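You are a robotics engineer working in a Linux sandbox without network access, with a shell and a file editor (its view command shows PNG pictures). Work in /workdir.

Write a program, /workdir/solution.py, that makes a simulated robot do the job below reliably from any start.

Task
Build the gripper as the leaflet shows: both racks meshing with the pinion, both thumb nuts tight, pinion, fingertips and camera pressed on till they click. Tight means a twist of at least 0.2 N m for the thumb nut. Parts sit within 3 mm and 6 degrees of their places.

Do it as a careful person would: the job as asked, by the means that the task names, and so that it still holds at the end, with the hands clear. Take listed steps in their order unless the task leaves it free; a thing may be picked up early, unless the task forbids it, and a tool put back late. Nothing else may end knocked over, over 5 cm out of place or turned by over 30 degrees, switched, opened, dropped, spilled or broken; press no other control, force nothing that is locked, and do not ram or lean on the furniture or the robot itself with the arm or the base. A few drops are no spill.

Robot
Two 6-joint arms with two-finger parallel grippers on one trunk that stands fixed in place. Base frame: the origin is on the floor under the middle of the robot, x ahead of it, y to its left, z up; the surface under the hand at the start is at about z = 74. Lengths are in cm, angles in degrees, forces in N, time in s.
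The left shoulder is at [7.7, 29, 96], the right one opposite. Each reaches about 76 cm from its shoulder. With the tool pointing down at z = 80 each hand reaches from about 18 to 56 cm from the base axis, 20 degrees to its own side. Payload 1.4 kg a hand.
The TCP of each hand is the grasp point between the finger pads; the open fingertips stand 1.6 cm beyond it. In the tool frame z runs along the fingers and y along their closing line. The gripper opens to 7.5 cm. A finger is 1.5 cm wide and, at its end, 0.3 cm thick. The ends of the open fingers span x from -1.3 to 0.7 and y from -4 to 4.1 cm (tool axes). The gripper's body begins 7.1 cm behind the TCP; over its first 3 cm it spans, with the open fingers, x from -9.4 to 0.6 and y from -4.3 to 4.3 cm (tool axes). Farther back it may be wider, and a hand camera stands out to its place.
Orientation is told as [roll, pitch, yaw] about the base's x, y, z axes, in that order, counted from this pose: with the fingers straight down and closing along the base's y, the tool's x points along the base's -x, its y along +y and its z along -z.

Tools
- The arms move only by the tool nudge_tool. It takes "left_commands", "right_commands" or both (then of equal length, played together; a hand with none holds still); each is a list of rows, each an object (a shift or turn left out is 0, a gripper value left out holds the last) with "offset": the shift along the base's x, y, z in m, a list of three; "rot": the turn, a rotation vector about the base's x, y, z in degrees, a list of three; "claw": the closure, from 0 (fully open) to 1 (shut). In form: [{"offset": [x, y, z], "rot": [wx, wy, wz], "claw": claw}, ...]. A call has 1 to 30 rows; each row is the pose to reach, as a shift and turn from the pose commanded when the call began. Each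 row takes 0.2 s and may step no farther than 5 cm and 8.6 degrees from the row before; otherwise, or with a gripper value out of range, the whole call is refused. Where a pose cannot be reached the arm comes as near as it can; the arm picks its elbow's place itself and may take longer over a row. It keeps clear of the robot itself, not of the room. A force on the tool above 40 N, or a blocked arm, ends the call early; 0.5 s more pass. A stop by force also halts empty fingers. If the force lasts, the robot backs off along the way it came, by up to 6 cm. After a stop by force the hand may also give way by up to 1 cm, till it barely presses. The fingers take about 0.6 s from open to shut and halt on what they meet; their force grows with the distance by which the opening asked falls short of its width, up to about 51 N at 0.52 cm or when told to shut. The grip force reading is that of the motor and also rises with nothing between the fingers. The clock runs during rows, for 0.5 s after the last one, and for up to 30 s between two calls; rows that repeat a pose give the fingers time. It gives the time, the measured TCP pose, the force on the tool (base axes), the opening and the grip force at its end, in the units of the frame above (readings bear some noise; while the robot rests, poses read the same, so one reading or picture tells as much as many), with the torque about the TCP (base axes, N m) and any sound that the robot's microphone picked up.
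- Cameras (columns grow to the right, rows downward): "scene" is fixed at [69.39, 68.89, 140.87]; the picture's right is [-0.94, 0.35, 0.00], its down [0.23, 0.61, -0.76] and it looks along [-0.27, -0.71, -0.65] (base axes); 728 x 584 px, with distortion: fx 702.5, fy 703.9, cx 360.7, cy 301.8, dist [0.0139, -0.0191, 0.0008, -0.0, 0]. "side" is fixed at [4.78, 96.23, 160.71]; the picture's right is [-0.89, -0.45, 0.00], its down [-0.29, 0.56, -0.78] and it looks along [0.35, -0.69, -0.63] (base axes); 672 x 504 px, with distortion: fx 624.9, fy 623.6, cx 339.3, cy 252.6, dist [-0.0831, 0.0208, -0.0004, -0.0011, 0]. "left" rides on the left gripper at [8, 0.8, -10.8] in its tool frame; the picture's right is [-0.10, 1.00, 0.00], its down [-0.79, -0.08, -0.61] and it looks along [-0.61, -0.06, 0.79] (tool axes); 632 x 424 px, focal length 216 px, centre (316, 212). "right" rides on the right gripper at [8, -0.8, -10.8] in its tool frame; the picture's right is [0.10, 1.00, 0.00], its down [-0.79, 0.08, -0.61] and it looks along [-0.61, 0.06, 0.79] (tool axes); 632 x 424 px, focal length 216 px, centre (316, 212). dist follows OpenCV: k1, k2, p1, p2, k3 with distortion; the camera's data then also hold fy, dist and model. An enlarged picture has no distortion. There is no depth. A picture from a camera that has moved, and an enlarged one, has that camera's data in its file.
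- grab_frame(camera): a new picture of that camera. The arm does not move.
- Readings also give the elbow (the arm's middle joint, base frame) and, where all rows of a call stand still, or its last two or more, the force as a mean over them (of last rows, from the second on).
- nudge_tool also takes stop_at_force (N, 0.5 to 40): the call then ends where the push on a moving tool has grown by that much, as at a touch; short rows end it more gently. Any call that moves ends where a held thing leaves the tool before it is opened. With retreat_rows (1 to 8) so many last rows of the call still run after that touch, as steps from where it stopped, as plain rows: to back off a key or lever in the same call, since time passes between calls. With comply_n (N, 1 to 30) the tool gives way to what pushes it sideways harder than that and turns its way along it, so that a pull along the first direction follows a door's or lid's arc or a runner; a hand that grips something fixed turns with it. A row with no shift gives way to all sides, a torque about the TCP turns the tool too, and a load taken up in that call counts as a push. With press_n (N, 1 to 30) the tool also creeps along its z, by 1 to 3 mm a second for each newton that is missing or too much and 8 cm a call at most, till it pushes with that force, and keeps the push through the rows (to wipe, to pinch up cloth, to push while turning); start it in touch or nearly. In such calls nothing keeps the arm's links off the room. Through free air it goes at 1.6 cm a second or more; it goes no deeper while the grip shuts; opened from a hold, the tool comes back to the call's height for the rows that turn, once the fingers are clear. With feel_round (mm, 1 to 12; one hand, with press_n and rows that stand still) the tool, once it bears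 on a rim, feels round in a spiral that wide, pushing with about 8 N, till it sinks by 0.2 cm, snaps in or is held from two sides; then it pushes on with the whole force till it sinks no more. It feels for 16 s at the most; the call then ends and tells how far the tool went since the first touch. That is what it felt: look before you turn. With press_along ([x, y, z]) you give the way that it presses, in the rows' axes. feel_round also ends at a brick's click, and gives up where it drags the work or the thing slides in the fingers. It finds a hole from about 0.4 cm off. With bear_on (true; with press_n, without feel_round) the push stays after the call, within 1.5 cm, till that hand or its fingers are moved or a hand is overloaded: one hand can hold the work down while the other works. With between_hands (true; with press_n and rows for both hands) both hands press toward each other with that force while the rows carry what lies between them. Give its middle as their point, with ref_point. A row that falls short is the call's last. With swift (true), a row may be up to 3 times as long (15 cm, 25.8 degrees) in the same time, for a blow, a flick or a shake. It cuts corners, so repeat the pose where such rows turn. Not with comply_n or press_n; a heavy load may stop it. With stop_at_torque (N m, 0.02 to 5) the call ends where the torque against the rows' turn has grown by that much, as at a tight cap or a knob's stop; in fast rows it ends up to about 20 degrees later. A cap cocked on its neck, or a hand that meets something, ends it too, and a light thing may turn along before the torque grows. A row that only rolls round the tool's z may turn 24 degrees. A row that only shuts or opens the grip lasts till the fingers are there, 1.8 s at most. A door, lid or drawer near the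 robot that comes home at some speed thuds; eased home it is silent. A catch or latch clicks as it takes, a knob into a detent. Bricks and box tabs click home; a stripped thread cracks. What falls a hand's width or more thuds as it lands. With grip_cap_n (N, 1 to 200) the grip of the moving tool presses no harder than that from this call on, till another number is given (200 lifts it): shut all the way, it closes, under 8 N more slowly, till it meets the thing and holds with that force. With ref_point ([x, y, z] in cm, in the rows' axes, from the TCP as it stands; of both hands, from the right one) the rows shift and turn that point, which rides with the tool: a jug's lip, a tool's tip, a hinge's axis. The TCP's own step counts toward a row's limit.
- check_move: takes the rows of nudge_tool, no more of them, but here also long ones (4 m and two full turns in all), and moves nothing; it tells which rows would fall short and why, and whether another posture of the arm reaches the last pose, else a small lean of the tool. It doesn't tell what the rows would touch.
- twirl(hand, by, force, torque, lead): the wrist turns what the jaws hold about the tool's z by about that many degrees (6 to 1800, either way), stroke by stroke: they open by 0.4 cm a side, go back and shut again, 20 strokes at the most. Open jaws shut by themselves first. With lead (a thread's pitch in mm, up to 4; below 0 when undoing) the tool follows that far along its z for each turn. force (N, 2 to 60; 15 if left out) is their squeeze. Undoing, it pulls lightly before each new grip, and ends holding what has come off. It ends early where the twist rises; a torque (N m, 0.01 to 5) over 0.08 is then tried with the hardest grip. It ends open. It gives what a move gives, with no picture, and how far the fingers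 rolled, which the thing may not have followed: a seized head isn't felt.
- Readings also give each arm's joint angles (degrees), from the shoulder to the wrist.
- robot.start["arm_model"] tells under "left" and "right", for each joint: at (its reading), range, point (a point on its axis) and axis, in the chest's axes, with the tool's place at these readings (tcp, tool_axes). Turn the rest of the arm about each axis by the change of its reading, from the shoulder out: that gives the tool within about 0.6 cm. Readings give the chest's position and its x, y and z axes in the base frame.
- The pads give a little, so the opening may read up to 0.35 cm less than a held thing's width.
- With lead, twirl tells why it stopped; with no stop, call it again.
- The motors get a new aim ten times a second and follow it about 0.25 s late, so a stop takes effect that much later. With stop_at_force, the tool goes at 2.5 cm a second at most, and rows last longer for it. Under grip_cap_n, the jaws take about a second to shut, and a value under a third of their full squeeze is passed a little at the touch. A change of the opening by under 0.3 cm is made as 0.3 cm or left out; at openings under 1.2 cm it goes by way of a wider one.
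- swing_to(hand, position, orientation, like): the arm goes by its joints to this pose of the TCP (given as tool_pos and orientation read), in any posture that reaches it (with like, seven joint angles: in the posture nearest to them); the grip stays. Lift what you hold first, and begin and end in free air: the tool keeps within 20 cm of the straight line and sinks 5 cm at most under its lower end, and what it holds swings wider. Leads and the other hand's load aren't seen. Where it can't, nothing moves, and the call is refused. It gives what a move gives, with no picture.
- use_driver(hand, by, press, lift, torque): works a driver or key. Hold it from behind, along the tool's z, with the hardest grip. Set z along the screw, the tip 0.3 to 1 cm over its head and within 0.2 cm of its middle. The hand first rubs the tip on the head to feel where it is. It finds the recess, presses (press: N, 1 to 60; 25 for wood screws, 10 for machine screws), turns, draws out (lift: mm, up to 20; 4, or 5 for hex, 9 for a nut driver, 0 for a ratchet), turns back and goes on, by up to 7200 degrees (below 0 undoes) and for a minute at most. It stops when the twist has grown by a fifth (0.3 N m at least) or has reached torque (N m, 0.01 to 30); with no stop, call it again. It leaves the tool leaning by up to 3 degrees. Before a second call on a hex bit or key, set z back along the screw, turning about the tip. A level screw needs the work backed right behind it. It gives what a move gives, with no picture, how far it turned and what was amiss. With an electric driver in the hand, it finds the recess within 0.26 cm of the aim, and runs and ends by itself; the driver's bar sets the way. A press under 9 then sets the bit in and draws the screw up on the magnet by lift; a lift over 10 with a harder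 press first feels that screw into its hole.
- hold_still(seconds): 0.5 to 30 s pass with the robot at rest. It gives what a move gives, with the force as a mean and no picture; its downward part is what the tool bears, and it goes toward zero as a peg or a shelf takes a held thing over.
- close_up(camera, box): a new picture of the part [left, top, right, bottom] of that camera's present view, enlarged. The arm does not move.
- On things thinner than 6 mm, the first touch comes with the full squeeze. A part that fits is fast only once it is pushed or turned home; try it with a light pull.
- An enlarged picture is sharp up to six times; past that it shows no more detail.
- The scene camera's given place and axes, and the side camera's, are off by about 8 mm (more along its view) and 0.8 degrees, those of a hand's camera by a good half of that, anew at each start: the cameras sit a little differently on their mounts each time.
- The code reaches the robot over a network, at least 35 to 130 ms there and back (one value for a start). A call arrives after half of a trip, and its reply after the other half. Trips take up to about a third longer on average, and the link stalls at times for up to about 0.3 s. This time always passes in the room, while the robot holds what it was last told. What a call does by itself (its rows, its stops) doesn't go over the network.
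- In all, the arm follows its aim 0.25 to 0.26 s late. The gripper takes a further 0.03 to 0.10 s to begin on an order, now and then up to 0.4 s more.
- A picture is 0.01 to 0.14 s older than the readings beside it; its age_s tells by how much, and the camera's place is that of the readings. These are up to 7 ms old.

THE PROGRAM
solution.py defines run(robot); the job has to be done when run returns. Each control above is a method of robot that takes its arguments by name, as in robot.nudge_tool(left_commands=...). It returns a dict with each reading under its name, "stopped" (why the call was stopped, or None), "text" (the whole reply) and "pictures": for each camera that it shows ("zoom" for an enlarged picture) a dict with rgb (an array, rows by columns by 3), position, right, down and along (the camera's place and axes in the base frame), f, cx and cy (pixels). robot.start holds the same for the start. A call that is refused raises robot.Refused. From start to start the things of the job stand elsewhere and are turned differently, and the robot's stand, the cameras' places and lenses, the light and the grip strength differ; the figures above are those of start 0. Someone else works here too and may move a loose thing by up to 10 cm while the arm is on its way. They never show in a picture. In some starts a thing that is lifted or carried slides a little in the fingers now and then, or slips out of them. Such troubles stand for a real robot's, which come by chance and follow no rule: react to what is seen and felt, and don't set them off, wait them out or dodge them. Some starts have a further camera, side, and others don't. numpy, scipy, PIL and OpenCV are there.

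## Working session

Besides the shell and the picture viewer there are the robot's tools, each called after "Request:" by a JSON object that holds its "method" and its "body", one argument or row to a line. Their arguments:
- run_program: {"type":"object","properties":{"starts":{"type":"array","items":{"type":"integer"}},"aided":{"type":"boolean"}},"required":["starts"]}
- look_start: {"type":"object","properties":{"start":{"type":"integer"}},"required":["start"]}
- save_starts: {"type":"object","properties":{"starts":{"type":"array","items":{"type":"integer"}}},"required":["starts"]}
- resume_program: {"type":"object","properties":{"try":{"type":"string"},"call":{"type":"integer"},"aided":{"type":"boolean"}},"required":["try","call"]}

Start 0 reads:
t: 0.0
left_tool_pos: [30.76, 12.81, 96.44]
left_orientation: [0.2, -0.2, -0.7]
left_wrist_force: [-1.3, -0.3, 0.0]
left_torque: [-0.03, -0.01, -0.01]
left_finger_gap: 7.5
left_grip_force: 0.1
left_joint angles: [30.7, 14.6, 0.0, 91.5, 73.8, 90.3, 30.0]
left_elbow: [13.41, 25.61, 121.49]
right_tool_pos: [31.08, -13.26, 97.09]
right_orientation: [0.4, -1.6, 0.5]
right_wrist_force: [0.5, -0.2, -0.4]
right_torque: [-0.02, -0.05, -0.03]
right_finger_gap: 7.5
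right_grip_force: 0.0
right_joint angles: [29.9, 13.2, 0.0, 91.7, 73.5, 90.4, 29.3]
right_elbow: [13.02, -26.01, 121.7]
chest position: [-0.01, -0.01, 96.0]
chest axes: [[1.0, 0.0004, 0.0], [-0.0004, 1.0, 0.0], [0.0, 0.0, 1.0]]
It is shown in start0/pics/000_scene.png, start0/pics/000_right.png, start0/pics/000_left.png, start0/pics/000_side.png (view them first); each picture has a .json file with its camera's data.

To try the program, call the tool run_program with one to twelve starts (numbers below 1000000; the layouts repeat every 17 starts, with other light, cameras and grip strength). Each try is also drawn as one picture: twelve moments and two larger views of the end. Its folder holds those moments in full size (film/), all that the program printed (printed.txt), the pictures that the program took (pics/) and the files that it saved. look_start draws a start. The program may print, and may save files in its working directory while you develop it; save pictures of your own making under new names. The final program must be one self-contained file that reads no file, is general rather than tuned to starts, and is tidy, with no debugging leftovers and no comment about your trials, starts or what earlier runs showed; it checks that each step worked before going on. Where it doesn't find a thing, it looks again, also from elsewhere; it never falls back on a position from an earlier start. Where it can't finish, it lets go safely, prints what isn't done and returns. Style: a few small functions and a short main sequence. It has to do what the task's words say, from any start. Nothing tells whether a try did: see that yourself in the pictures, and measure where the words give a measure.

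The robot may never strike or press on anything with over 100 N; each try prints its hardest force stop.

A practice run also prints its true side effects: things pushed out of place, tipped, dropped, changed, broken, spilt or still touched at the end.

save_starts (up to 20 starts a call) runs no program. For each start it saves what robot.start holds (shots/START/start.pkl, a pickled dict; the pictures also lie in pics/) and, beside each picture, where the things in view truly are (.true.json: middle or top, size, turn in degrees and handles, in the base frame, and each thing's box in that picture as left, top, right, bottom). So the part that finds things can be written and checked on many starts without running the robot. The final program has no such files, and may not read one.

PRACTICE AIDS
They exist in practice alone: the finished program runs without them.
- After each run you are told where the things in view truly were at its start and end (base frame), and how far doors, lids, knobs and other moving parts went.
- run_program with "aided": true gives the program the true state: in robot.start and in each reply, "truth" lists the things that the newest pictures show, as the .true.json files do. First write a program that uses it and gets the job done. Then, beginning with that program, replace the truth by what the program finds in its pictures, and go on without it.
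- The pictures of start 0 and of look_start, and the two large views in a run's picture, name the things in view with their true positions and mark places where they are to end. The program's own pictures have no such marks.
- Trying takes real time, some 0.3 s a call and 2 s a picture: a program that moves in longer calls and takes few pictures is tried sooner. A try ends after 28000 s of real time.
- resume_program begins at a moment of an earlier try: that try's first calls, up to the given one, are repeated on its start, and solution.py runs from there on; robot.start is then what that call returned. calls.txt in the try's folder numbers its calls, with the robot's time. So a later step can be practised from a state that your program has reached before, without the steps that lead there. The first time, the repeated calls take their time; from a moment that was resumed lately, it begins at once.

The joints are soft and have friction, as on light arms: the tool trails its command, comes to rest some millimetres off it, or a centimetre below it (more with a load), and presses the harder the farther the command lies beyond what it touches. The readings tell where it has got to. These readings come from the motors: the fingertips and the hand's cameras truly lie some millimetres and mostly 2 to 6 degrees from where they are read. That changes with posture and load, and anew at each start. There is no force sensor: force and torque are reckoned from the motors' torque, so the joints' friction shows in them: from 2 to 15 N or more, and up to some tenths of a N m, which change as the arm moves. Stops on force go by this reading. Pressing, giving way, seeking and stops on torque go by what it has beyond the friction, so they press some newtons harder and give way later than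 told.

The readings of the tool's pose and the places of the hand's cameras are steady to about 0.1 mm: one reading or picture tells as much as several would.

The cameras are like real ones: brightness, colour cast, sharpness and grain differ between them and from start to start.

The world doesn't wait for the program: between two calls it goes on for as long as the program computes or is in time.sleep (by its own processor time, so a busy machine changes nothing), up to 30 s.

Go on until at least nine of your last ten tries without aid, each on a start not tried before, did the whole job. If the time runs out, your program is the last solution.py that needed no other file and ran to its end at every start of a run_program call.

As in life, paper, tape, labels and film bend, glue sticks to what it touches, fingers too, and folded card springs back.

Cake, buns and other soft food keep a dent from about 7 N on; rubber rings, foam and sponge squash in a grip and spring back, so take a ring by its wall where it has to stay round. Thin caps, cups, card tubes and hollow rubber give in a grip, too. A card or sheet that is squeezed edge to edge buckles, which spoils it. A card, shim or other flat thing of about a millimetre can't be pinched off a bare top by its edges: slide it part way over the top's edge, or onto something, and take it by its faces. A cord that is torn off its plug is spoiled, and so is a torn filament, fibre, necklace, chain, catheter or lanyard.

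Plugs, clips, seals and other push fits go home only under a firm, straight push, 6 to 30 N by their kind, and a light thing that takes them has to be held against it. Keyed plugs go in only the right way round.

```bash
cd /workdir; ls -laR . | head -100; nproc; free -g; python3 -V
```

```text
.:
total 16
drwxr-xr-x  4 agent agent 4096 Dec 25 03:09 .
drwxr-xr-x 22 root  root  4096 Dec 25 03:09 ..
drwxr-xr-x  2 agent agent 4096 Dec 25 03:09 pics
drwxr-xr-x  3 agent agent 4096 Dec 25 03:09 start0

./pics:
total 8
drwxr-xr-x 2 agent agent 4096 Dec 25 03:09 .
drwxr-xr-x 4 agent agent 4096 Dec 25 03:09 ..

./start0:
total 12
drwxr-xr-x 3 agent agent 4096 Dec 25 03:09 .
drwxr-xr-x 4 agent agent 4096 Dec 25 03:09 ..
drwxr-xr-x 2 agent agent 4096 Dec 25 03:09 pics

./start0/pics:
total 1752
drwxr-xr-x 2 agent agent   4096 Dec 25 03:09 .
drwxr-xr-x 3 agent agent   4096 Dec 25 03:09 ..
-rw-r--r-- 1 agent agent    195 Jan  1  1970 000_left.json
-rw-r--r-- 1 agent agent 344603 Jan  1  1970 000_left.png
-rw-r--r-- 1 agent agent    196 Jan  1  1970 000_right.json
-rw-r--r-- 1 agent agent 388743 Jan  1  1970 000_right.png
-rw-r--r-- 1 agent agent    271 Jan  1  1970 000_scene.json
-rw-r--r-- 1 agent agent 558860 Jan  1  1970 000_scene.png
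-rw-r--r-- 1 agent agent    276 Jan  1  1970 000_side.json
-rw-r--r-- 1 agent agent 469795 Jan  1  1970 000_side.png
2
               total        used        free      shared  buff/cache   available
Mem:               3           0           3           0           0           3
Swap:              0           0           0
Python 3.13.15
```

View /workdir/start0/pics/000_scene.png

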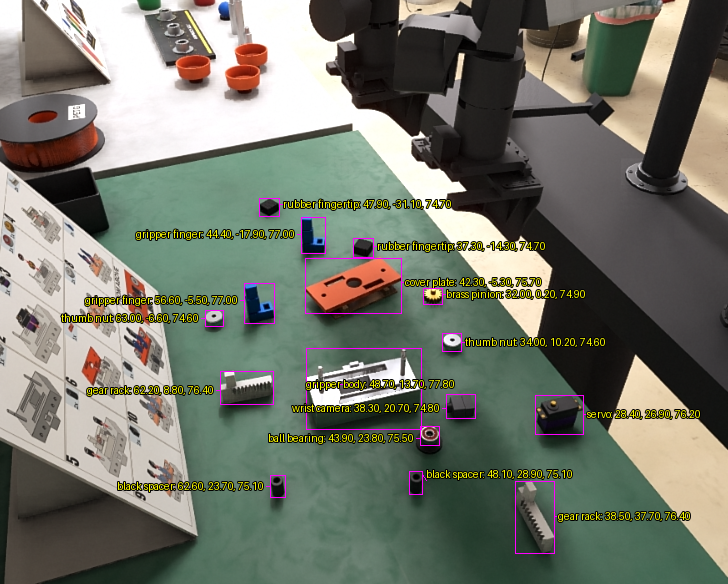

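View /workdir/start0/pics/000_right.png

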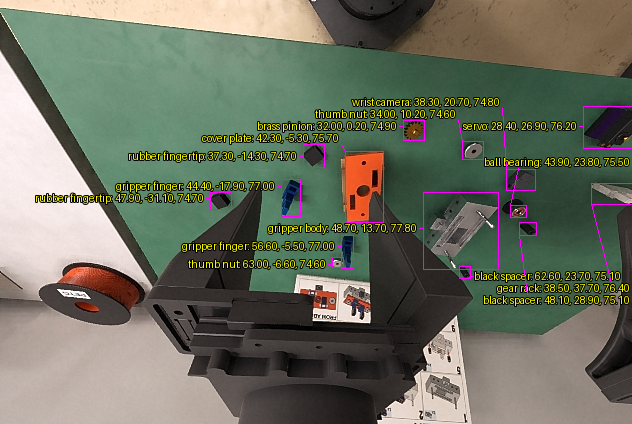

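View /workdir/start0/pics/000_left.png

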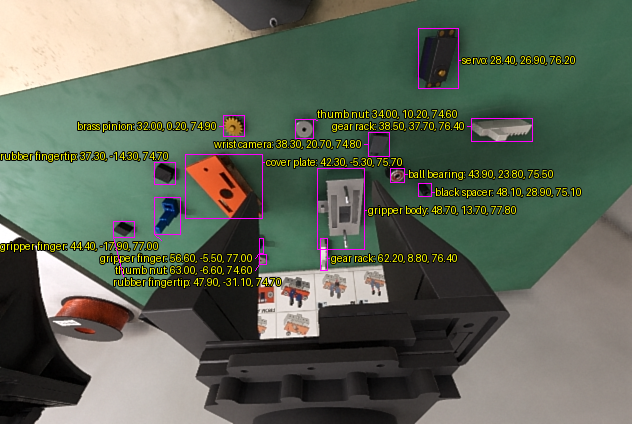

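View /workdir/start0/pics/000_side.png

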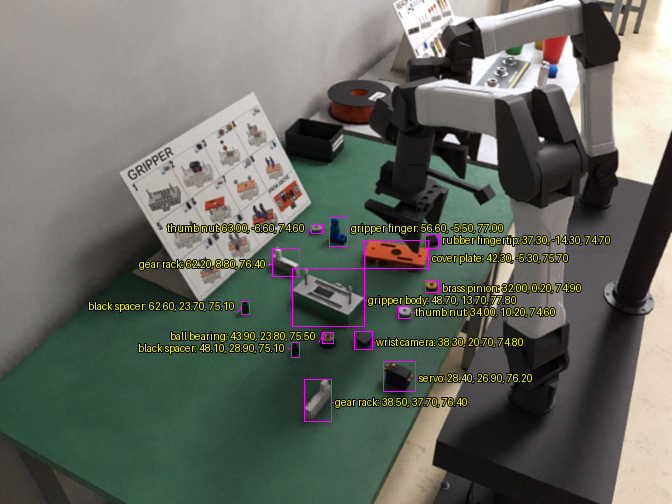

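```bash
cd /workdir; cat start0/pics/*.json; cat > solution.py <<'EOF'
def run(robot):
    print({k:(v if k not in('pictures',) else list(v)) for k,v in robot.start.items()})
    r=robot.close_up(camera="side", box=[110,85,320,295])
    print(r['text'])
    print({k:(v if k!='rgb' else v.shape) for k,v in r['pictures']['zoom'].items()})
    robot.close_up(camera="side", box=[115,130,215,230])
    robot.close_up(camera="side", box=[190,90,290,190])
    robot.close_up(camera="side", box=[150,190,250,290])
    robot.close_up(camera="side", box=[215,150,315,250])
    robot.close_up(camera="scene", box=[295,330,435,440])
    robot.close_up(camera="scene", box=[290,200,450,320])
    robot.close_up(camera="scene", box=[190,270,300,420])
    robot.close_up(camera="scene", box=[400,380,600,560])
    robot.close_up(camera="left", box=[290,150,400,260])
EOF
```

```text
{"position": [22.74, 13.68, 107.2], "right": [0.1083, 0.9941, 0.0036], "down": [0.7839, -0.0876, 0.6146], "along": [0.6113, -0.0637, -0.7888], "f": 216.3, "cx": 316.0, "cy": 212.0, "age_s": 0.02}{"position": [22.83, -14.21, 107.57], "right": [-0.1078, 0.9941, 0.0043], "down": [0.7687, 0.0807, 0.6345], "along": [0.6305, 0.0717, -0.773], "f": 216.3, "cx": 316.0, "cy": 212.0, "age_s": 0.026}{"position": [69.39, 68.89, 140.87], "right": [-0.9354, 0.3536, 0.0], "down": [0.229, 0.6059, -0.7619], "along": [-0.2694, -0.7127, -0.6477], "f": 702.5, "cx": 360.7, "cy": 301.8, "fy": 703.9, "dist": [0.0139, -0.0191, 0.0008, -0.0, 0], "model": "radial", "age_s": 0.048}{"position": [4.78, 96.23, 160.71], "right": [-0.8909, -0.4542, 0.0], "down": [-0.2864, 0.5618, -0.7761], "along": [0.3525, -0.6915, -0.6306], "f": 624.9, "cx": 339.3, "cy": 252.6, "fy": 623.6, "dist": [-0.0831, 0.0208, -0.0004, -0.0011, 0], "model": "radial", "age_s":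 0.054}
```

Request:
{"method": "run_program", "body": {
  "starts": [0],
  "aided": true
}}

```text
start 0: the program ran to its end; ended at 1 s after 10 calls; force stops 0; side effects: none; picture: runs/001_start0/film.png
truly, at the start (base frame, cm): gripper body middle [48.7, 13.7, 77.8], turned -6.0 degrees; servo middle [28.4, 26.9, 76.2], turned 175.0 degrees; ball bearing middle [43.9, 23.8, 75.5], turned -61.0 degrees; cover plate middle [42.3, -5.3, 75.7], turned 12.0 degrees; gear rack middle [62.2, 8.8, 76.4], turned 173.0 degrees; black spacer middle [62.6, 23.7, 75.1], turned 83.0 degrees; gripper finger middle [44.4, -17.9, 77.0], turned 67.0 degrees; gear rack middle [38.5, 37.7, 76.4], turned 85.0 degrees; black spacer middle [48.1, 28.9, 75.1], turned -94.0 degrees; gripper finger middle [56.6, -5.5, 77.0], turned 88.0 degrees; brass pinion middle [32.0, 0.2, 74.9], turned -159.0 degrees; thumb nut middle [34.0, 10.2, 74.6], turned -147.0 degrees; rubber fingertip middle [37.3, -14.3, 74.7], turned -119.0 degrees; thumb nut middle [63.0, -6.6, 74.6], turned 66.0 degrees; rubber fingertip middle [47.9, -31.1, 74.7], turned -46.0 degrees; wrist camera middle [38.3, 20.7, 74.8], turned 76.0 degrees
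truly, at the end (base frame, cm): gripper body middle [48.7, 13.7, 77.8], turned -6.0 degrees; servo middle [28.4, 26.9, 76.2], turned 175.0 degrees; ball bearing middle [43.9, 23.8, 75.5], turned -61.0 degrees; cover plate middle [42.3, -5.3, 75.7], turned 12.0 degrees; gear rack middle [62.2, 8.8, 76.4], turned 173.0 degrees; black spacer middle [62.6, 23.7, 75.1], turned 83.0 degrees; gripper finger middle [44.4, -17.9, 77.0], turned 67.0 degrees; gear rack middle [38.5, 37.7, 76.4], turned 85.0 degrees; black spacer middle [48.1, 28.9, 75.1], turned -94.0 degrees; gripper finger middle [56.6, -5.5, 77.0], turned 88.0 degrees; brass pinion middle [32.0, 0.2, 74.9], turned -159.0 degrees; thumb nut middle [34.0, 10.2, 74.6], turned -147.0 degrees; rubber fingertip middle [37.3, -14.3, 74.7], turned -119.0 degrees; thumb nut middle [63.0, -6.6, 74.6], turned 66.0 degrees; rubber fingertip middle [47.9, -31.1, 74.7], turned -46.0 degrees; wrist camera middle [38.3, 20.7, 74.8], turned 76.0 degrees
8], 'yaw': -159.0, 'tilt': 0, 'foot_top_z': [74.0, 75.8]}, {'name': 'thumb nut', 'centre': [34.0, 10.2, 74.6], 'size': [2.5, 2.5, 1.3], 'yaw': -147.0, 'tilt': 0, 'foot_top_z': [74.0, 75.3]}, {'name': 'rubber fingertip', 'centre': [37.3, -14.3, 74.7], 'size': [1.5, 2.3, 2.5], 'yaw': -119.0, 'tilt': 90, 'foot_top_z': [74.0, 75.5]}, {'name': 'thumb nut', 'centre': [63.0, -6.6, 74.6], 'size': [2.5, 2.5, 1.3], 'yaw': 66.0, 'tilt': 0, 'foot_top_z': [74.0, 75.3]}, {'name': 'rubber fingertip', 'centre': [47.9, -31.1, 74.7], 'size': [1.5, 2.3, 2.5], 'yaw': -46.0, 'tilt': 90, 'foot_top_z': [74.0, 75.5]}, {'name': 'wrist camera', 'centre': [38.3, 20.7, 74.8], 'size': [2.2, 1.6, 3.2], 'yaw': 76.0, 'tilt': 90, 'foot_top_z': [74.0, 75.6]}], 'pictures': ['scene', 'right', 'left', 'side'], 'arm_model':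 {'left': {'at': [30.71, 14.63, 0.0, 91.5, 73.82, 90.26, 30.02], 'range': [[-148.0, 173.0], [-88.0, 118.0], [0.0, 0.0], [2.0, 175.0], [-88.0, 88.0], [2.0, 178.0], [-118.0, 118.0]], 'point': [[6.0, 30.0, -4.09], [7.72, 28.98, 0.0], [7.72, 28.98, 0.0], [13.45, 25.57, 25.54], [35.12, 12.7, 24.5], [38.52, 10.68, 17.1], [35.14, 12.71, 13.57]], 'axis': [[0.0, 0.0, -1.0], [0.5107, 0.8598, 0.0], [0.0, 0.0, 0.0], [0.5107, 0.8598, 0.0], [0.5107, 0.8598, 0.0], [0.8598, -0.5107, 0.0009], [-0.0031, -0.0035, 1.0]], 'slides': [False, False, False, False, False, False, False], 'tcp': [30.78, 12.81, 0.46], 'tool_axes': [[-0.9999, 0.0121, -0.0031], [0.0121, 0.9999, 0.0036], [0.0031, 0.0035, -1.0]]}, 'right': {'at': [29.85, 13.23, 0.0, 91.65, 73.54, 90.41, 29.32], 'range': [[-148.0, 173.0], [-88.0, 118.0], [0.0, 0.0], [2.0, 175.0], [-88.0, 88.0], [2.0, 178.0], [-118.0, 118.0]], 'point': [[6.0, -30.0, -4.09], [7.73, -29.0, 0.0], [7.73, -29.0, 0.0], [12.97, -26.0, 25.7], [34.85, -13.44, 25.21], [38.45, -11.38, 17.92], [35.12, -13.32, 14.28]], 'axis': [[0.0, 0.0, 1.0], [-0.4977, 0.8673, 0.0], [0.0, 0.0, 0.0], [-0.4977, 0.8673, 0.0], [-0.4977, 0.8673, 0.0], [-0.867, -0.4975, -0.0275], [0.0275, 0.0074, -0.9996]], 'slides': [False, False, False, False, False, False, False], 'tcp': [31.08, -13.26, 1.07], 'tool_axes': [[-0.9996, -0.0091, -0.0275], [-0.0093, 0.9999, 0.0072], [0.0275, 0.0074, -0.9996]]}}}
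2.37 times; it has an f, cx and cy of its own
{'position': array([  4.78,  96.23, 160.71]), 'right': array([-0.8909, -0.4542,  0.    ]), 'down': array([-0.2864,  0.5618, -0.7761]), 'along': array([ 0.3525, -0.6915, -0.6306]), 'f': 1479.4, 'cx': 634.4, 'cy': 403.8, 'age_s': 0.114, 'rgb': (506, 672, 3)}
```

Request:
{"method": "save_starts", "body": {
  "starts": [0,1,2,3,4,5,6,7,8,9,10,11,12,13,14,15,16]
}}

```text
shots/0: start.pkl, pics/000_scene.true.json, pics/000_right.true.json, pics/000_left.true.json, pics/000_side.true.json
shots/1: start.pkl, pics/000_scene.true.json, pics/000_right.true.json, pics/000_left.true.json, pics/000_side.true.json
shots/2: start.pkl, pics/000_scene.true.json, pics/000_right.true.json, pics/000_left.true.json, pics/000_side.true.json
shots/3: start.pkl, pics/000_scene.true.json, pics/000_right.true.json, pics/000_left.true.json, pics/000_side.true.json
shots/4: start.pkl, pics/000_scene.true.json, pics/000_right.true.json, pics/000_left.true.json, pics/000_side.true.json
shots/5: start.pkl, pics/000_scene.true.json, pics/000_right.true.json, pics/000_left.true.json, pics/000_side.true.json
shots/6: start.pkl, pics/000_scene.true.json, pics/000_right.true.json, pics/000_left.true.json, pics/000_side.true.json
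shots/7: start.pkl, pics/000_scene.true.json, pics/000_right.true.json, pics/000_left.true.json, pics/000_side.true.json
shots/8: start.pkl, pics/000_scene.true.json, pics/000_right.true.json, pics/000_left.true.json, pics/000_side.true.json
shots/9: start.pkl, pics/000_scene.true.json, pics/000_right.true.json, pics/000_left.true.json, pics/000_side.true.json
shots/10: start.pkl, pics/000_scene.true.json, pics/000_right.true.json, pics/000_left.true.json, pics/000_side.true.json
shots/11: start.pkl, pics/000_scene.true.json, pics/000_right.true.json, pics/000_left.true.json, pics/000_side.true.json
shots/12: start.pkl, pics/000_scene.true.json, pics/000_right.true.json, pics/000_left.true.json, pics/000_side.true.json
shots/13: start.pkl, pics/000_scene.true.json, pics/000_right.true.json, pics/000_left.true.json, pics/000_side.true.json
shots/14: start.pkl, pics/000_scene.true.json, pics/000_right.true.json, pics/000_left.true.json, pics/000_side.true.json
shots/15: start.pkl, pics/000_scene.true.json, pics/000_right.true.json, pics/000_left.true.json, pics/000_side.true.json
shots/16: start.pkl, pics/000_scene.true.json, pics/000_right.true.json, pics/000_left.true.json, pics/000_side.true.json
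```

```bash
cd /workdir; ls -R runs/001_start0 | head -60; cat runs/001_start0/calls.txt; python3 -c "
import json
d=json.load(open('shots/0/pics/000_scene.true.json'))
print(type(d))
for x in (d if isinstance(d,list) else d.items()): print(x)
"; pip list 2>/dev/null
```

```text
runs/001_start0:
calls.txt
film
film.png
pics
printed.txt
solution.py

runs/001_start0/film:
00_0s.png
01_0s.png
02_0s.png
03_0s.png
04_0s.png
05_0s.png
06_1s.png
07_1s.png
08_1s.png
09_1s.png
10_1s.png
11_1s.png

runs/001_start0/pics:
000_left.json
000_left.png
000_right.json
000_right.png
000_scene.json
000_scene.png
000_side.json
000_side.png
001_zoom.json
001_zoom.png
002_zoom.json
002_zoom.png
003_zoom.json
003_zoom.png
004_zoom.json
004_zoom.png
005_zoom.json
005_zoom.png
006_zoom.json
006_zoom.png
007_zoom.json
007_zoom.png
008_zoom.json
008_zoom.png
009_zoom.json
009_zoom.png
010_zoom.json
010_zoom.png
1 0.1 s close_up
2 0.1 s close_up
3 0.2 s close_up
4 0.2 s close_up
5 0.3 s close_up
6 0.3 s close_up
7 0.4 s close_up
8 0.5 s close_up
9 0.5 s close_up
10 0.6 s close_up
<class 'dict'>
('time_s', 0.0)
('things', [{'name': 'gripper body', 'centre': [48.7, 13.7, 77.8], 'size': [13.2, 7.7, 7.5], 'yaw': -6.0, 'tilt': 0, 'foot_top_z': [74.0, 81.5], 'box': [306, 348, 421, 429]}, {'name': 'servo', 'centre': [28.4, 26.9, 76.2], 'size': [5.4, 2.0, 4.4], 'yaw': 175.0, 'tilt': 0, 'foot_top_z': [74.0, 78.4], 'box': [535, 395, 583, 434]}, {'name': 'ball bearing', 'centre': [43.9, 23.8, 75.5], 'size': [2.2, 2.2, 0.7], 'yaw': -61.0, 'tilt': 0, 'foot_top_z': [75.2, 75.9], 'box': [420, 426, 439, 445]}, {'name': 'cover plate', 'centre': [42.3, -5.3, 75.7], 'size': [13.2, 5.8, 0.7], 'yaw': 12.0, 'tilt': 0, 'foot_top_z': [75.4, 76.1], 'box': [305, 258, 401, 313]}, {'name': 'gear rack', 'centre': [62.2, 8.8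, 76.4], 'size': [6.4, 1.3, 4.8], 'yaw': 173.0, 'tilt': 0, 'foot_top_z': [74.0, 78.8], 'box': [220, 371, 273, 404]}, {'name': 'black spacer', 'centre': [62.6, 23.7, 75.1], 'size': [1.4, 1.4, 2.3], 'yaw': 83.0, 'tilt': 0, 'foot_top_z': [74.0, 76.3], 'box': [270, 475, 285, 497]}, {'name': 'gripper finger', 'centre': [44.4, -17.9, 77.0], 'size': [1.9, 3.5, 6.0], 'yaw': 67.0, 'tilt': 0, 'foot_top_z': [74.0, 80.0], 'box': [301, 217, 325, 253]}, {'name': 'gear rack', 'centre': [38.5, 37.7, 76.4], 'size': [6.4, 1.3, 4.8], 'yaw': 85.0, 'tilt': 0, 'foot_top_z': [74.0, 78.8], 'box': [515, 481, 554, 553]}, {'name': 'black spacer', 'centre': [48.1, 28.9, 75.1], 'size': [1.4, 1.4, 2.3], 'yaw': -94.0, 'tilt': 0, 'foot_top_z': [74.0, 76.3], 'box': [409, 471, 422, 494]}, {'name': 'gripper finger', 'centre': [56.6, -5.5, 77.0], 'size': [1.9, 3.5, 6.0], 'yaw': 88.0, 'tilt': 0, 'foot_top_z': [74.0, 80.0], 'box': [244, 283, 274, 323]}, {'name': 'brass pinion', 'centre': [32.0, 0.2, 74.9], 'size': [2.7, 2.7, 1.8], 'yaw': -159.0, 'tilt': 0, 'foot_top_z': [74.0, 75.8], 'box': [423, 288, 442, 304]}, {'name': 'thumb nut', 'centre': [34.0, 10.2, 74.6], 'size': [2.5, 2.5, 1.3], 'yaw': -147.0, 'tilt': 0, 'foot_top_z': [74.0, 75.3], 'box': [442, 333, 461, 351]}, {'name': 'rubber fingertip', 'centre': [37.3, -14.3, 74.7], 'size': [1.5, 2.3, 2.5], 'yaw': -119.0, 'tilt': 90, 'foot_top_z': [74.0, 75.5], 'box': [353, 238, 373, 257]}, {'name': 'thumb nut', 'centre': [63.0, -6.6, 74.6], 'size': [2.5, 2.5, 1.3], 'yaw': 66.0, 'tilt': 0, 'foot_top_z': [74.0, 75.3], 'box': [205, 310, 223, 326]}, {'name': 'rubber fingertip', 'centre': [47.9, -31.1, 74.7], 'size': [1.5, 2.3, 2.5], 'yaw': -46.0, 'tilt': 90, 'foot_top_z': [74.0, 75.5], 'box': [259, 198, 279, 216]}, {'name': 'wrist camera', 'centre': [38.3, 20.7, 74.8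], 'size': [2.2, 1.6, 3.2], 'yaw': 76.0, 'tilt': 90, 'foot_top_z': [74.0, 75.6], 'box': [446, 394, 475, 418]}])
```

View /workdir/runs/001_start0/pics/001_zoom.png

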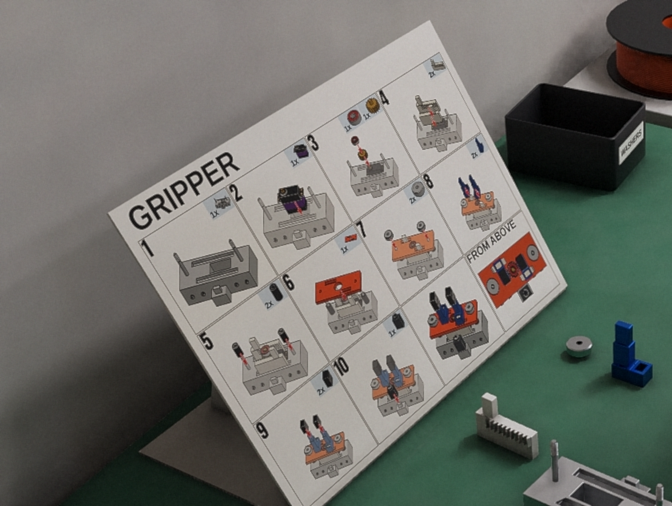

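View /workdir/runs/001_start0/pics/006_zoom.png

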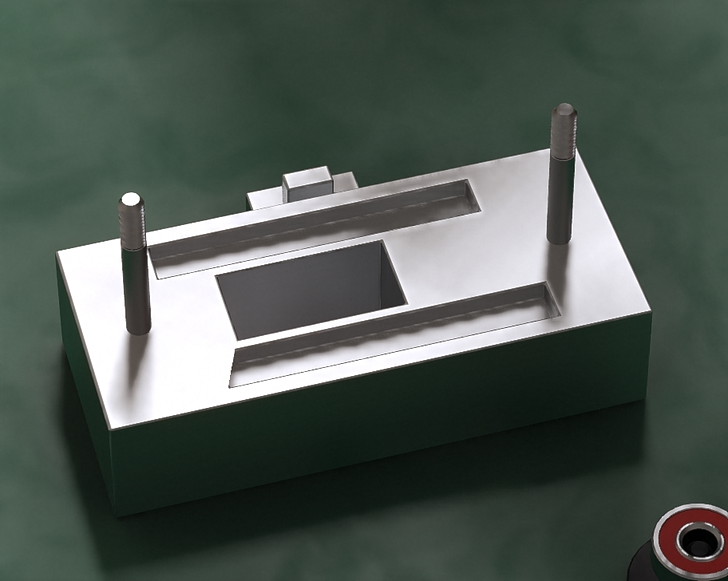

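View /workdir/runs/001_start0/pics/007_zoom.png

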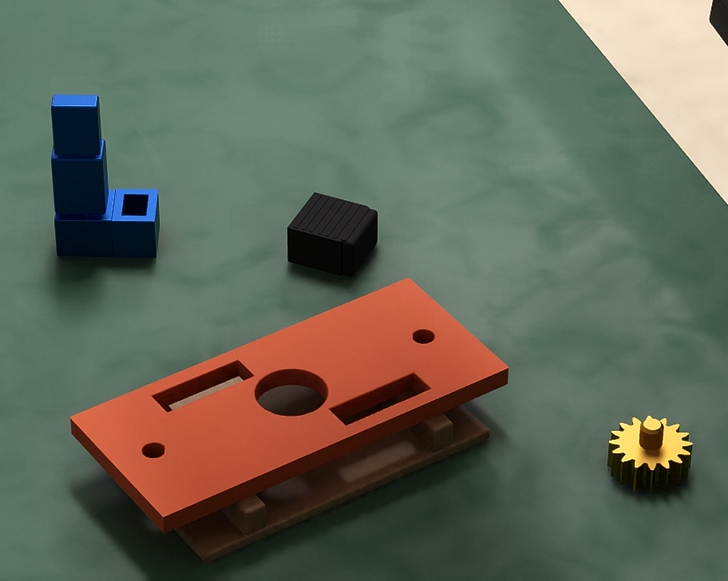

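View /workdir/runs/001_start0/pics/009_zoom.png

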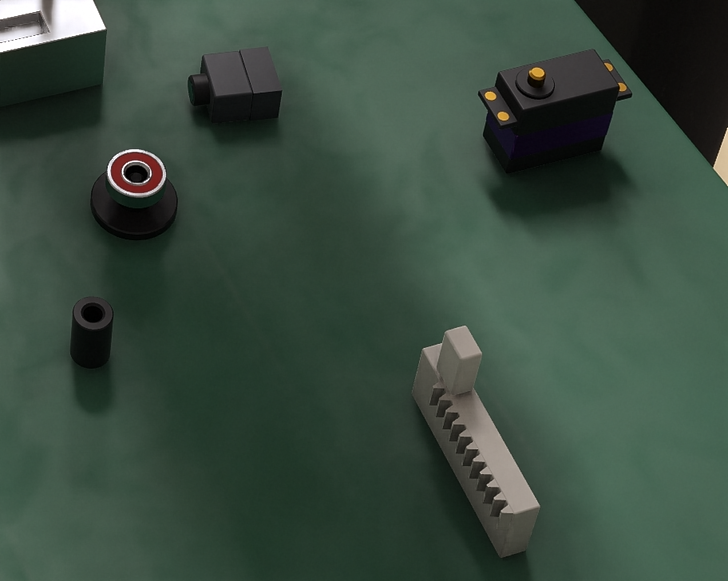

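View /workdir/runs/001_start0/pics/002_zoom.png

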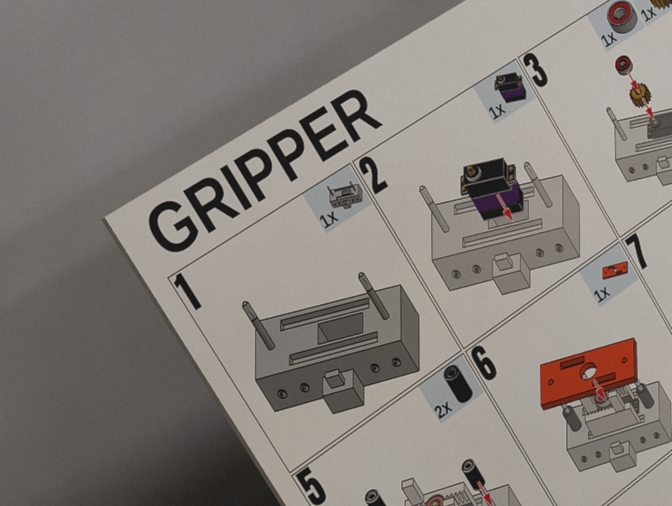

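View /workdir/runs/001_start0/pics/005_zoom.png

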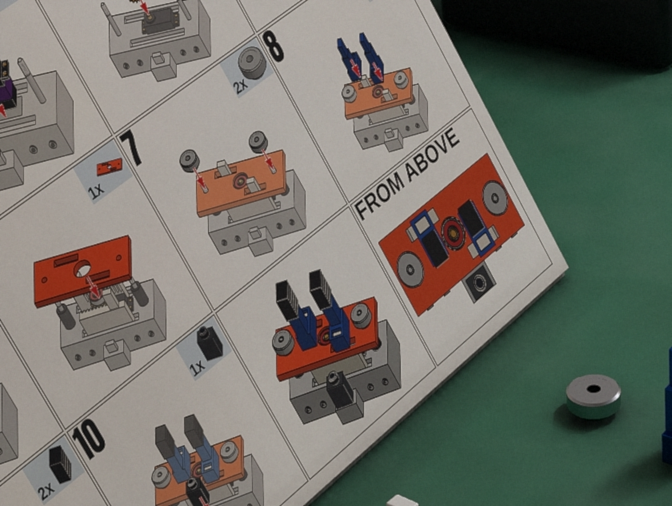

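```bash
cd /workdir; python3 - <<'EOF'
import pickle,json,cv2,numpy as np
ims=[]
for s in range(17):
    d=pickle.load(open(f'shots/{s}/start.pkl','rb'))
    p=d['pictures']
    print(s,list(p),np.round(p['scene']['position']),p['scene']['rgb'].shape,round(p['scene']['f']),np.round(p['side']['position']) if 'side' in p else None,p['left']['f'],p['left']['rgb'].shape,d['left_tool_pos'],d['right_tool_pos'],d['chest position'])
    im=cv2.resize(p['scene']['rgb'],(364,292),interpolation=cv2.INTER_AREA)
    cv2.putText(im,str(s),(5,25),0,0.8,(255,255,0),2)
    ims.append(im)
ims+= [ims[0]*0]*3
cv2.imwrite('m.png',np.vstack([np.hstack(ims[i*5:i*5+5]) for i in range(4)])[...,::-1])
print(d.keys())
EOF
python3 -c "import numpy,scipy,cv2,PIL;print(numpy.__version__,scipy.__version__,cv2.__version__)"; python3 -c "import torch"; python3 -c "import mujoco"; python3 -c "import numba"; python3 -c "import matplotlib"; which gcc g++ cc
```

```text
0 ['scene', 'right', 'left', 'side'] [ 69.  69. 141.] (584, 728, 3) 702 [  5.  96. 161.] 216.3 (424, 632, 3) [30.76, 12.81, 96.44] [31.08, -13.26, 97.09] [-0.01, -0.01, 96.0]
1 ['scene', 'right', 'left', 'side'] [ 61.  74. 144.] (584, 728, 3) 637 [  1.  95. 166.] 216.3 (424, 632, 3) [34.66, 19.0, 96.48] [26.34, -6.92, 96.46] [0.0, -0.0, 95.99]
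2 ['scene', 'right', 'left', 'side'] [ 58.  56. 154.] (584, 728, 3) 601 [ 16. -23. 174.] 216.3 (424, 632, 3) [32.08, 8.33, 96.63] [33.52, -20.67, 96.43] [-0.0, -0.01, 95.99]
3 ['scene', 'right', 'left', 'side'] [ 74.  48. 147.] (584, 728, 3) 684 [ 16.  -8. 176.] 216.3 (424, 632, 3) [31.39, 10.84, 96.45] [34.28, -26.71, 96.48] [0.0, 0.0, 96.01]
4 ['scene', 'right', 'left', 'side'] [ 77.  79. 139.] (584, 728, 3) 701 [  9. -54. 189.] 216.3 (424, 632, 3) [25.47, 47.38, 96.17] [30.69, -12.66, 99.23] [-0.01, 0.01, 95.99]
5 ['scene', 'right', 'left', 'side'] [ 37.  79. 149.] (584, 728, 3) 574 [ 10. -18. 206.] 216.3 (424, 632, 3) [32.19, 23.08, 96.42] [26.78, -7.35, 102.15] [0.01, -0.0, 96.0]
6 ['scene', 'right', 'left', 'side'] [  4.  73. 148.] (584, 728, 3) 652 [ 80.  66. 148.] 216.3 (424, 632, 3) [31.1, 11.93, 96.52] [31.07, -11.4, 96.52] [0.0, -0.0, 96.0]
7 ['scene', 'right', 'left', 'side'] [  6.  80. 142.] (584, 728, 3) 659 [ 60.  94. 183.] 216.3 (424, 632, 3) [30.89, 24.84, 103.05] [26.73, -5.86, 96.41] [0.01, 0.01, 96.0]
8 ['scene', 'right', 'left', 'side'] [ 64.  99. 175.] (584, 728, 3) 800 [ 12. -65. 139.] 216.3 (424, 632, 3) [26.15, 46.57, 96.24] [25.65, -8.63, 101.14] [0.0, -0.0, 96.01]
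9 ['scene', 'right', 'left', 'side'] [-10. 100. 159.] (584, 728, 3) 800 [ 72.  52. 161.] 216.3 (424, 632, 3) [34.46, 25.97, 96.5] [26.92, -1.61, 96.53] [0.01, -0.01, 95.99]
10 ['scene', 'right', 'left', 'side'] [ 12.  99. 144.] (584, 728, 3) 706 [ 69. -34. 144.] 216.3 (424, 632, 3) [33.17, 34.98, 96.33] [26.93, -3.12, 96.54] [0.0, -0.0, 96.01]
11 ['scene', 'right', 'left', 'side'] [  5. -71. 136.] (584, 728, 3) 800 [ 60.  77. 139.] 216.3 (424, 632, 3) [29.83, 40.27, 96.32] [29.89, -25.7, 102.79] [0.01, -0.01, 95.99]
12 ['scene', 'right', 'left', 'side'] [ 50.  99. 182.] (584, 728, 3) 800 [ 24.  37. 180.] 216.3 (424, 632, 3) [25.08, 47.38, 95.97] [31.65, -10.24, 96.41] [-0.01, -0.02, 96.01]
13 ['scene', 'right', 'left', 'side'] [ 33.  80. 188.] (584, 728, 3) 800 [ 26.  88. 118.] 216.3 (424, 632, 3) [31.96, 9.55, 96.48] [30.28, -13.53, 96.46] [-0.01, 0.01, 95.99]
14 ['scene', 'right', 'left', 'side'] [ 40.  84. 143.] (584, 728, 3) 627 [ 58. -38. 154.] 216.3 (424, 632, 3) [30.57, 25.23, 96.38] [26.86, -4.76, 96.38] [0.01, 0.0, 96.01]
15 ['scene', 'right', 'left', 'side'] [ 23.  80. 137.] (584, 728, 3) 666 [ 66. -72. 153.] 216.3 (424, 632, 3) [30.22, 14.31, 96.49] [27.58, -43.66, 96.2] [-0.01, 0.01, 95.99]
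16 ['scene', 'right', 'left', 'side'] [ -8.  88. 175.] (584, 728, 3) 800 [ 68.  89. 175.] 216.3 (424, 632, 3) [31.46, 10.39, 96.59] [29.91, -14.44, 99.78] [-0.0, -0.01, 95.98]
dict_keys(['stopped', 'text', 't', 'left_tool_pos', 'left_orientation', 'left_wrist_force', 'left_torque', 'left_finger_gap', 'left_grip_force', 'left_joint angles', 'left_elbow', 'right_tool_pos', 'right_orientation', 'right_wrist_force', 'right_torque', 'right_finger_gap', 'right_grip_force', 'right_joint angles', 'right_elbow', 'chest position', 'chest axes', 'pictures', 'arm_model'])
2.3.5 1.16.1 4.12.0Traceback (most recent call last):
  File "<string>", line 1, in <module>
    import torch
ModuleNotFoundError: No module named 'torch'
Traceback (most recent call last):
  File "<string>", line 1, in <module>
    import numba
ModuleNotFoundError: No module named 'numba'
Traceback (most recent call last):
  File "<string>", line 1, in <module>
    import matplotlib
ModuleNotFoundError: No module named 'matplotlib'
which: no gcc in (/usr/local/sbin:/usr/local/bin:/usr/sbin:/usr/bin:/sbin:/bin)
which: no g++ in (/usr/local/sbin:/usr/local/bin:/usr/sbin:/usr/bin:/sbin:/bin)
which: no cc in (/usr/local/sbin:/usr/local/bin:/usr/sbin:/usr/bin:/sbin:/bin)
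```

View /workdir/m.png

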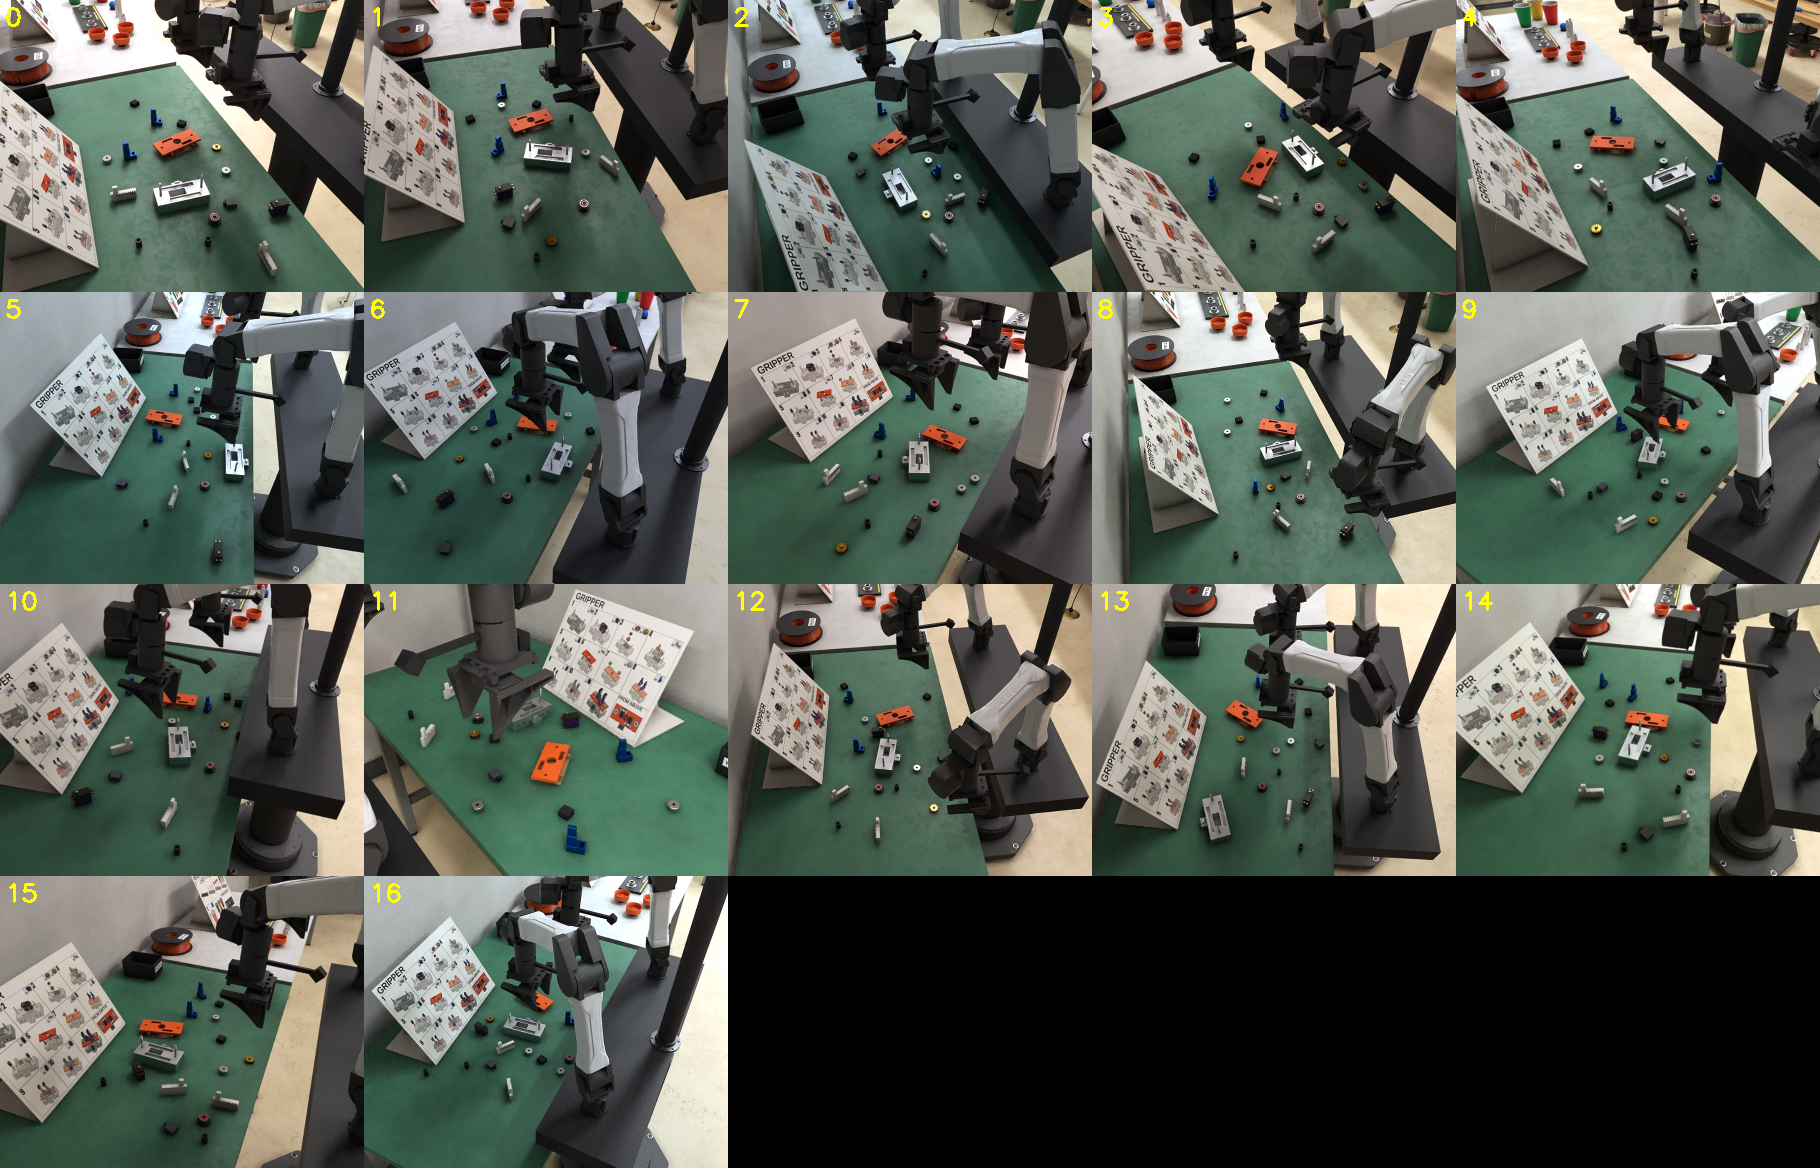

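```bash
cd /workdir; python3 - <<'EOF'
import json,glob
for s in range(17):
    T={}
    for f in glob.glob(f'shots/{s}/pics/*.true.json'):
        for t in json.load(open(f))['things']:
            T[(t['name'],tuple(t['centre']))]=t
    print(s,len(T),'; '.join(f"{k[0].split()[-1][:7]} {t['centre'][0]:.0f},{t['centre'][1]:.0f}"+(f" {t['yaw']:.0f}°" if k[0] in('gripper body',) else '')+(f" T{t['tilt']}" if t['tilt'] and k[0] not in('rubber fingertip','wrist camera') else '') for k,t in sorted(T.items())), {t['foot_top_z'][0] for t in T.values() if t['name']=='servo'})
    S=globals().setdefault('S',{})
    for t in T.values(): S.setdefault(t['name'],set()).add((tuple(t['size']),t['tilt'],round(t['foot_top_z'][1]-t['foot_top_z'][0],1)))
for k,v in S.items(): print(k,v)
EOF
```

```text
0 16 bearing 44,24; spacer 48,29; spacer 63,24; pinion 32,0; plate 42,-5; rack 38,38; rack 62,9; body 49,14 -6°; finger 44,-18; finger 57,-6; fingert 37,-14; fingert 48,-31; servo 28,27; nut 34,10; nut 63,-7; camera 38,21 {74.0}
1 16 bearing 39,35; spacer 31,4; spacer 54,45; pinion 50,42; plate 44,2; rack 28,26; rack 52,34; body 43,17 -23°; finger 51,-14; finger 57,11; fingert 40,-6; fingert 62,-5; servo 58,27; nut 32,19; nut 52,-8; camera 58,35 {74.0}
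2 16 bearing 31,20; spacer 22,-8; spacer 44,32; pinion 37,17; plate 38,-13; rack 27,16; rack 38,27; body 42,6 95°; finger 28,5; finger 35,-30; fingert 18,-4; fingert 51,-13; servo 19,18; nut 22,8; nut 28,-1; camera 51,-5 {74.0}
3 16 bearing 37,13; spacer 40,7; spacer 56,12; pinion 21,4; plate 42,-7; rack 42,21; rack 47,5; body 29,-3 -94°; finger 23,-22; finger 57,-7; fingert 36,-16; fingert 56,-21; servo 23,22; nut 22,14; nut 35,-24; camera 35,19 {74.0}
4 16 bearing 34,28; spacer 50,44; spacer 59,19; pinion 64,24; plate 48,-5; rack 45,28; rack 59,11; body 41,16 5°; finger 29,21; finger 42,-19; fingert 53,-16; fingert 64,-14; servo 46,36; nut 38,8; nut 61,0; camera 35,-1 {74.0}
5 16 bearing 38,27; spacer 46,10; spacer 53,42; pinion 38,15; plate 57,-1; rack 46,20; rack 47,34; body 29,16 -86°; finger 56,-17; finger 57,10; fingert 45,-8; fingert 48,-14; servo 33,48; nut 38,-5; nut 47,-22; camera 64,31 {74.0}
6 16 bearing 38,25; spacer 36,16; spacer 51,2; pinion 60,18; plate 45,-7; rack 48,20; rack 69,34; body 30,6 -85°; finger 60,-20; finger 61,-2; fingert 27,-12; fingert 53,6; servo 53,33; nut 37,-17; nut 64,4; camera 44,45 {74.0}
7 16 bearing 27,32; spacer 38,45; spacer 50,23; pinion 40,53; plate 36,7; rack 47,39; rack 56,37; body 39,20 119°; finger 55,16; finger 57,-8; fingert 32,-7; fingert 40,-12; servo 28,41; nut 22,18; nut 23,23; camera 46,32 {74.0}
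8 16 bearing 36,27; spacer 44,28; spacer 60,41; pinion 44,21; plate 35,-5; rack 31,17; rack 45,34; body 37,6 4°; finger 31,-16; finger 49,20; fingert 35,-27; fingert 48,-13; servo 27,42; nut 50,-26; nut 53,-8; camera 39,17 {74.0}
9 16 bearing 28,25; spacer 44,25; spacer 50,41; pinion 30,38; plate 51,-4; rack 35,43; rack 60,44; body 46,14 -66°; finger 53,-13; finger 64,8; fingert 33,2; fingert 34,29; servo 56,10; nut 36,23; nut 39,-22; camera 49,36 {74.0}
10 16 bearing 23,31; spacer 18,16; spacer 24,58; pinion 22,12; plate 40,4; rack 29,49; rack 48,31; body 32,25 -71°; finger 30,4; finger 58,3; fingert 20,-1; fingert 25,-4; servo 50,51; nut 39,15; nut 55,-3; camera 46,41 {74.0}
11 16 bearing 50,13; spacer 37,27; spacer 50,18; pinion 45,7; plate 53,-15; rack 36,14; rack 52,30; body 61,4 1°; finger 41,-36; finger 67,-24; fingert 45,-28; fingert 48,2; servo 67,-6; nut 32,-15; nut 63,-41; camera 40,-10 {74.0}
12 16 bearing 51,26; spacer 46,27; spacer 64,38; pinion 35,35; plate 43,-5; rack 53,41; rack 64,27; body 47,14 -103°; finger 57,9; finger 60,-16; fingert 30,-15; fingert 62,-24; servo 50,3; nut 38,20; nut 54,-5; camera 29,17 {74.0}
13 16 bearing 40,22; spacer 28,40; spacer 35,16; pinion 48,4; plate 48,-6; rack 31,30; rack 46,15; body 54,34 110°; finger 37,-27; finger 44,-22; fingert 26,-9; fingert 29,-23; servo 26,25; nut 31,4; nut 36,8; camera 22,4 {74.0}
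14 16 bearing 34,28; spacer 36,34; spacer 47,52; pinion 41,23; plate 49,9; rack 36,44; rack 59,40; body 50,21 -97°; finger 56,-3; finger 68,-9; fingert 44,-16; fingert 63,2; servo 62,18; nut 32,15; nut 60,27; camera 43,48 {74.0}
15 16 bearing 38,31; spacer 36,36; spacer 66,30; pinion 33,6; plate 62,3; rack 34,25; rack 48,26; body 57,15 0°; finger 56,-8; finger 58,-21; fingert 43,1; fingert 50,-18; servo 59,24; nut 38,13; nut 48,-10; camera 44,36 {74.0}
16 16 bearing 21,10; spacer 49,27; spacer 58,35; pinion 53,6; plate 44,-9; rack 32,29; rack 42,16; body 40,5 7°; finger 28,-5; finger 37,-40; fingert 29,15; fingert 48,-31; servo 53,13; nut 22,16; nut 34,13; camera 42,24 {74.0}
gripper body {((13.2, 7.7, 7.5), 0, 7.5)}
servo {((5.4, 2.0, 4.4), 0, 4.4)}
ball bearing {((2.2, 2.2, 0.7), 0, 0.7)}
cover plate {((13.2, 5.8, 0.7), 0, 0.7)}
gear rack {((6.4, 1.3, 4.8), 0, 4.8)}
black spacer {((1.4, 1.4, 2.3), 0, 2.3)}
gripper finger {((1.9, 3.5, 6.0), 0, 6.0)}
brass pinion {((2.7, 2.7, 1.8), 0, 1.8)}
thumb nut {((2.5, 2.5, 1.3), 0, 1.3)}
rubber fingertip {((1.5, 2.3, 2.5), 90, 1.5)}
wrist camera {((2.2, 1.6, 3.2), 90, 1.6)}
```

```bash
cd /workdir; cat > solution.py <<'EOF'
import numpy as np, cv2
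def run(robot):
    for i,(x,y) in enumerate([(430,70),(530,100),(610,130),(400,150),(500,185),(590,210),(460,230),(550,260)]):
        x=min(x,728-61)
        r=robot.close_up(camera="scene", box=[x-60,max(0,y-48),x+61,max(0,y-48)+97])
EOF
```

```text
(no output)
```

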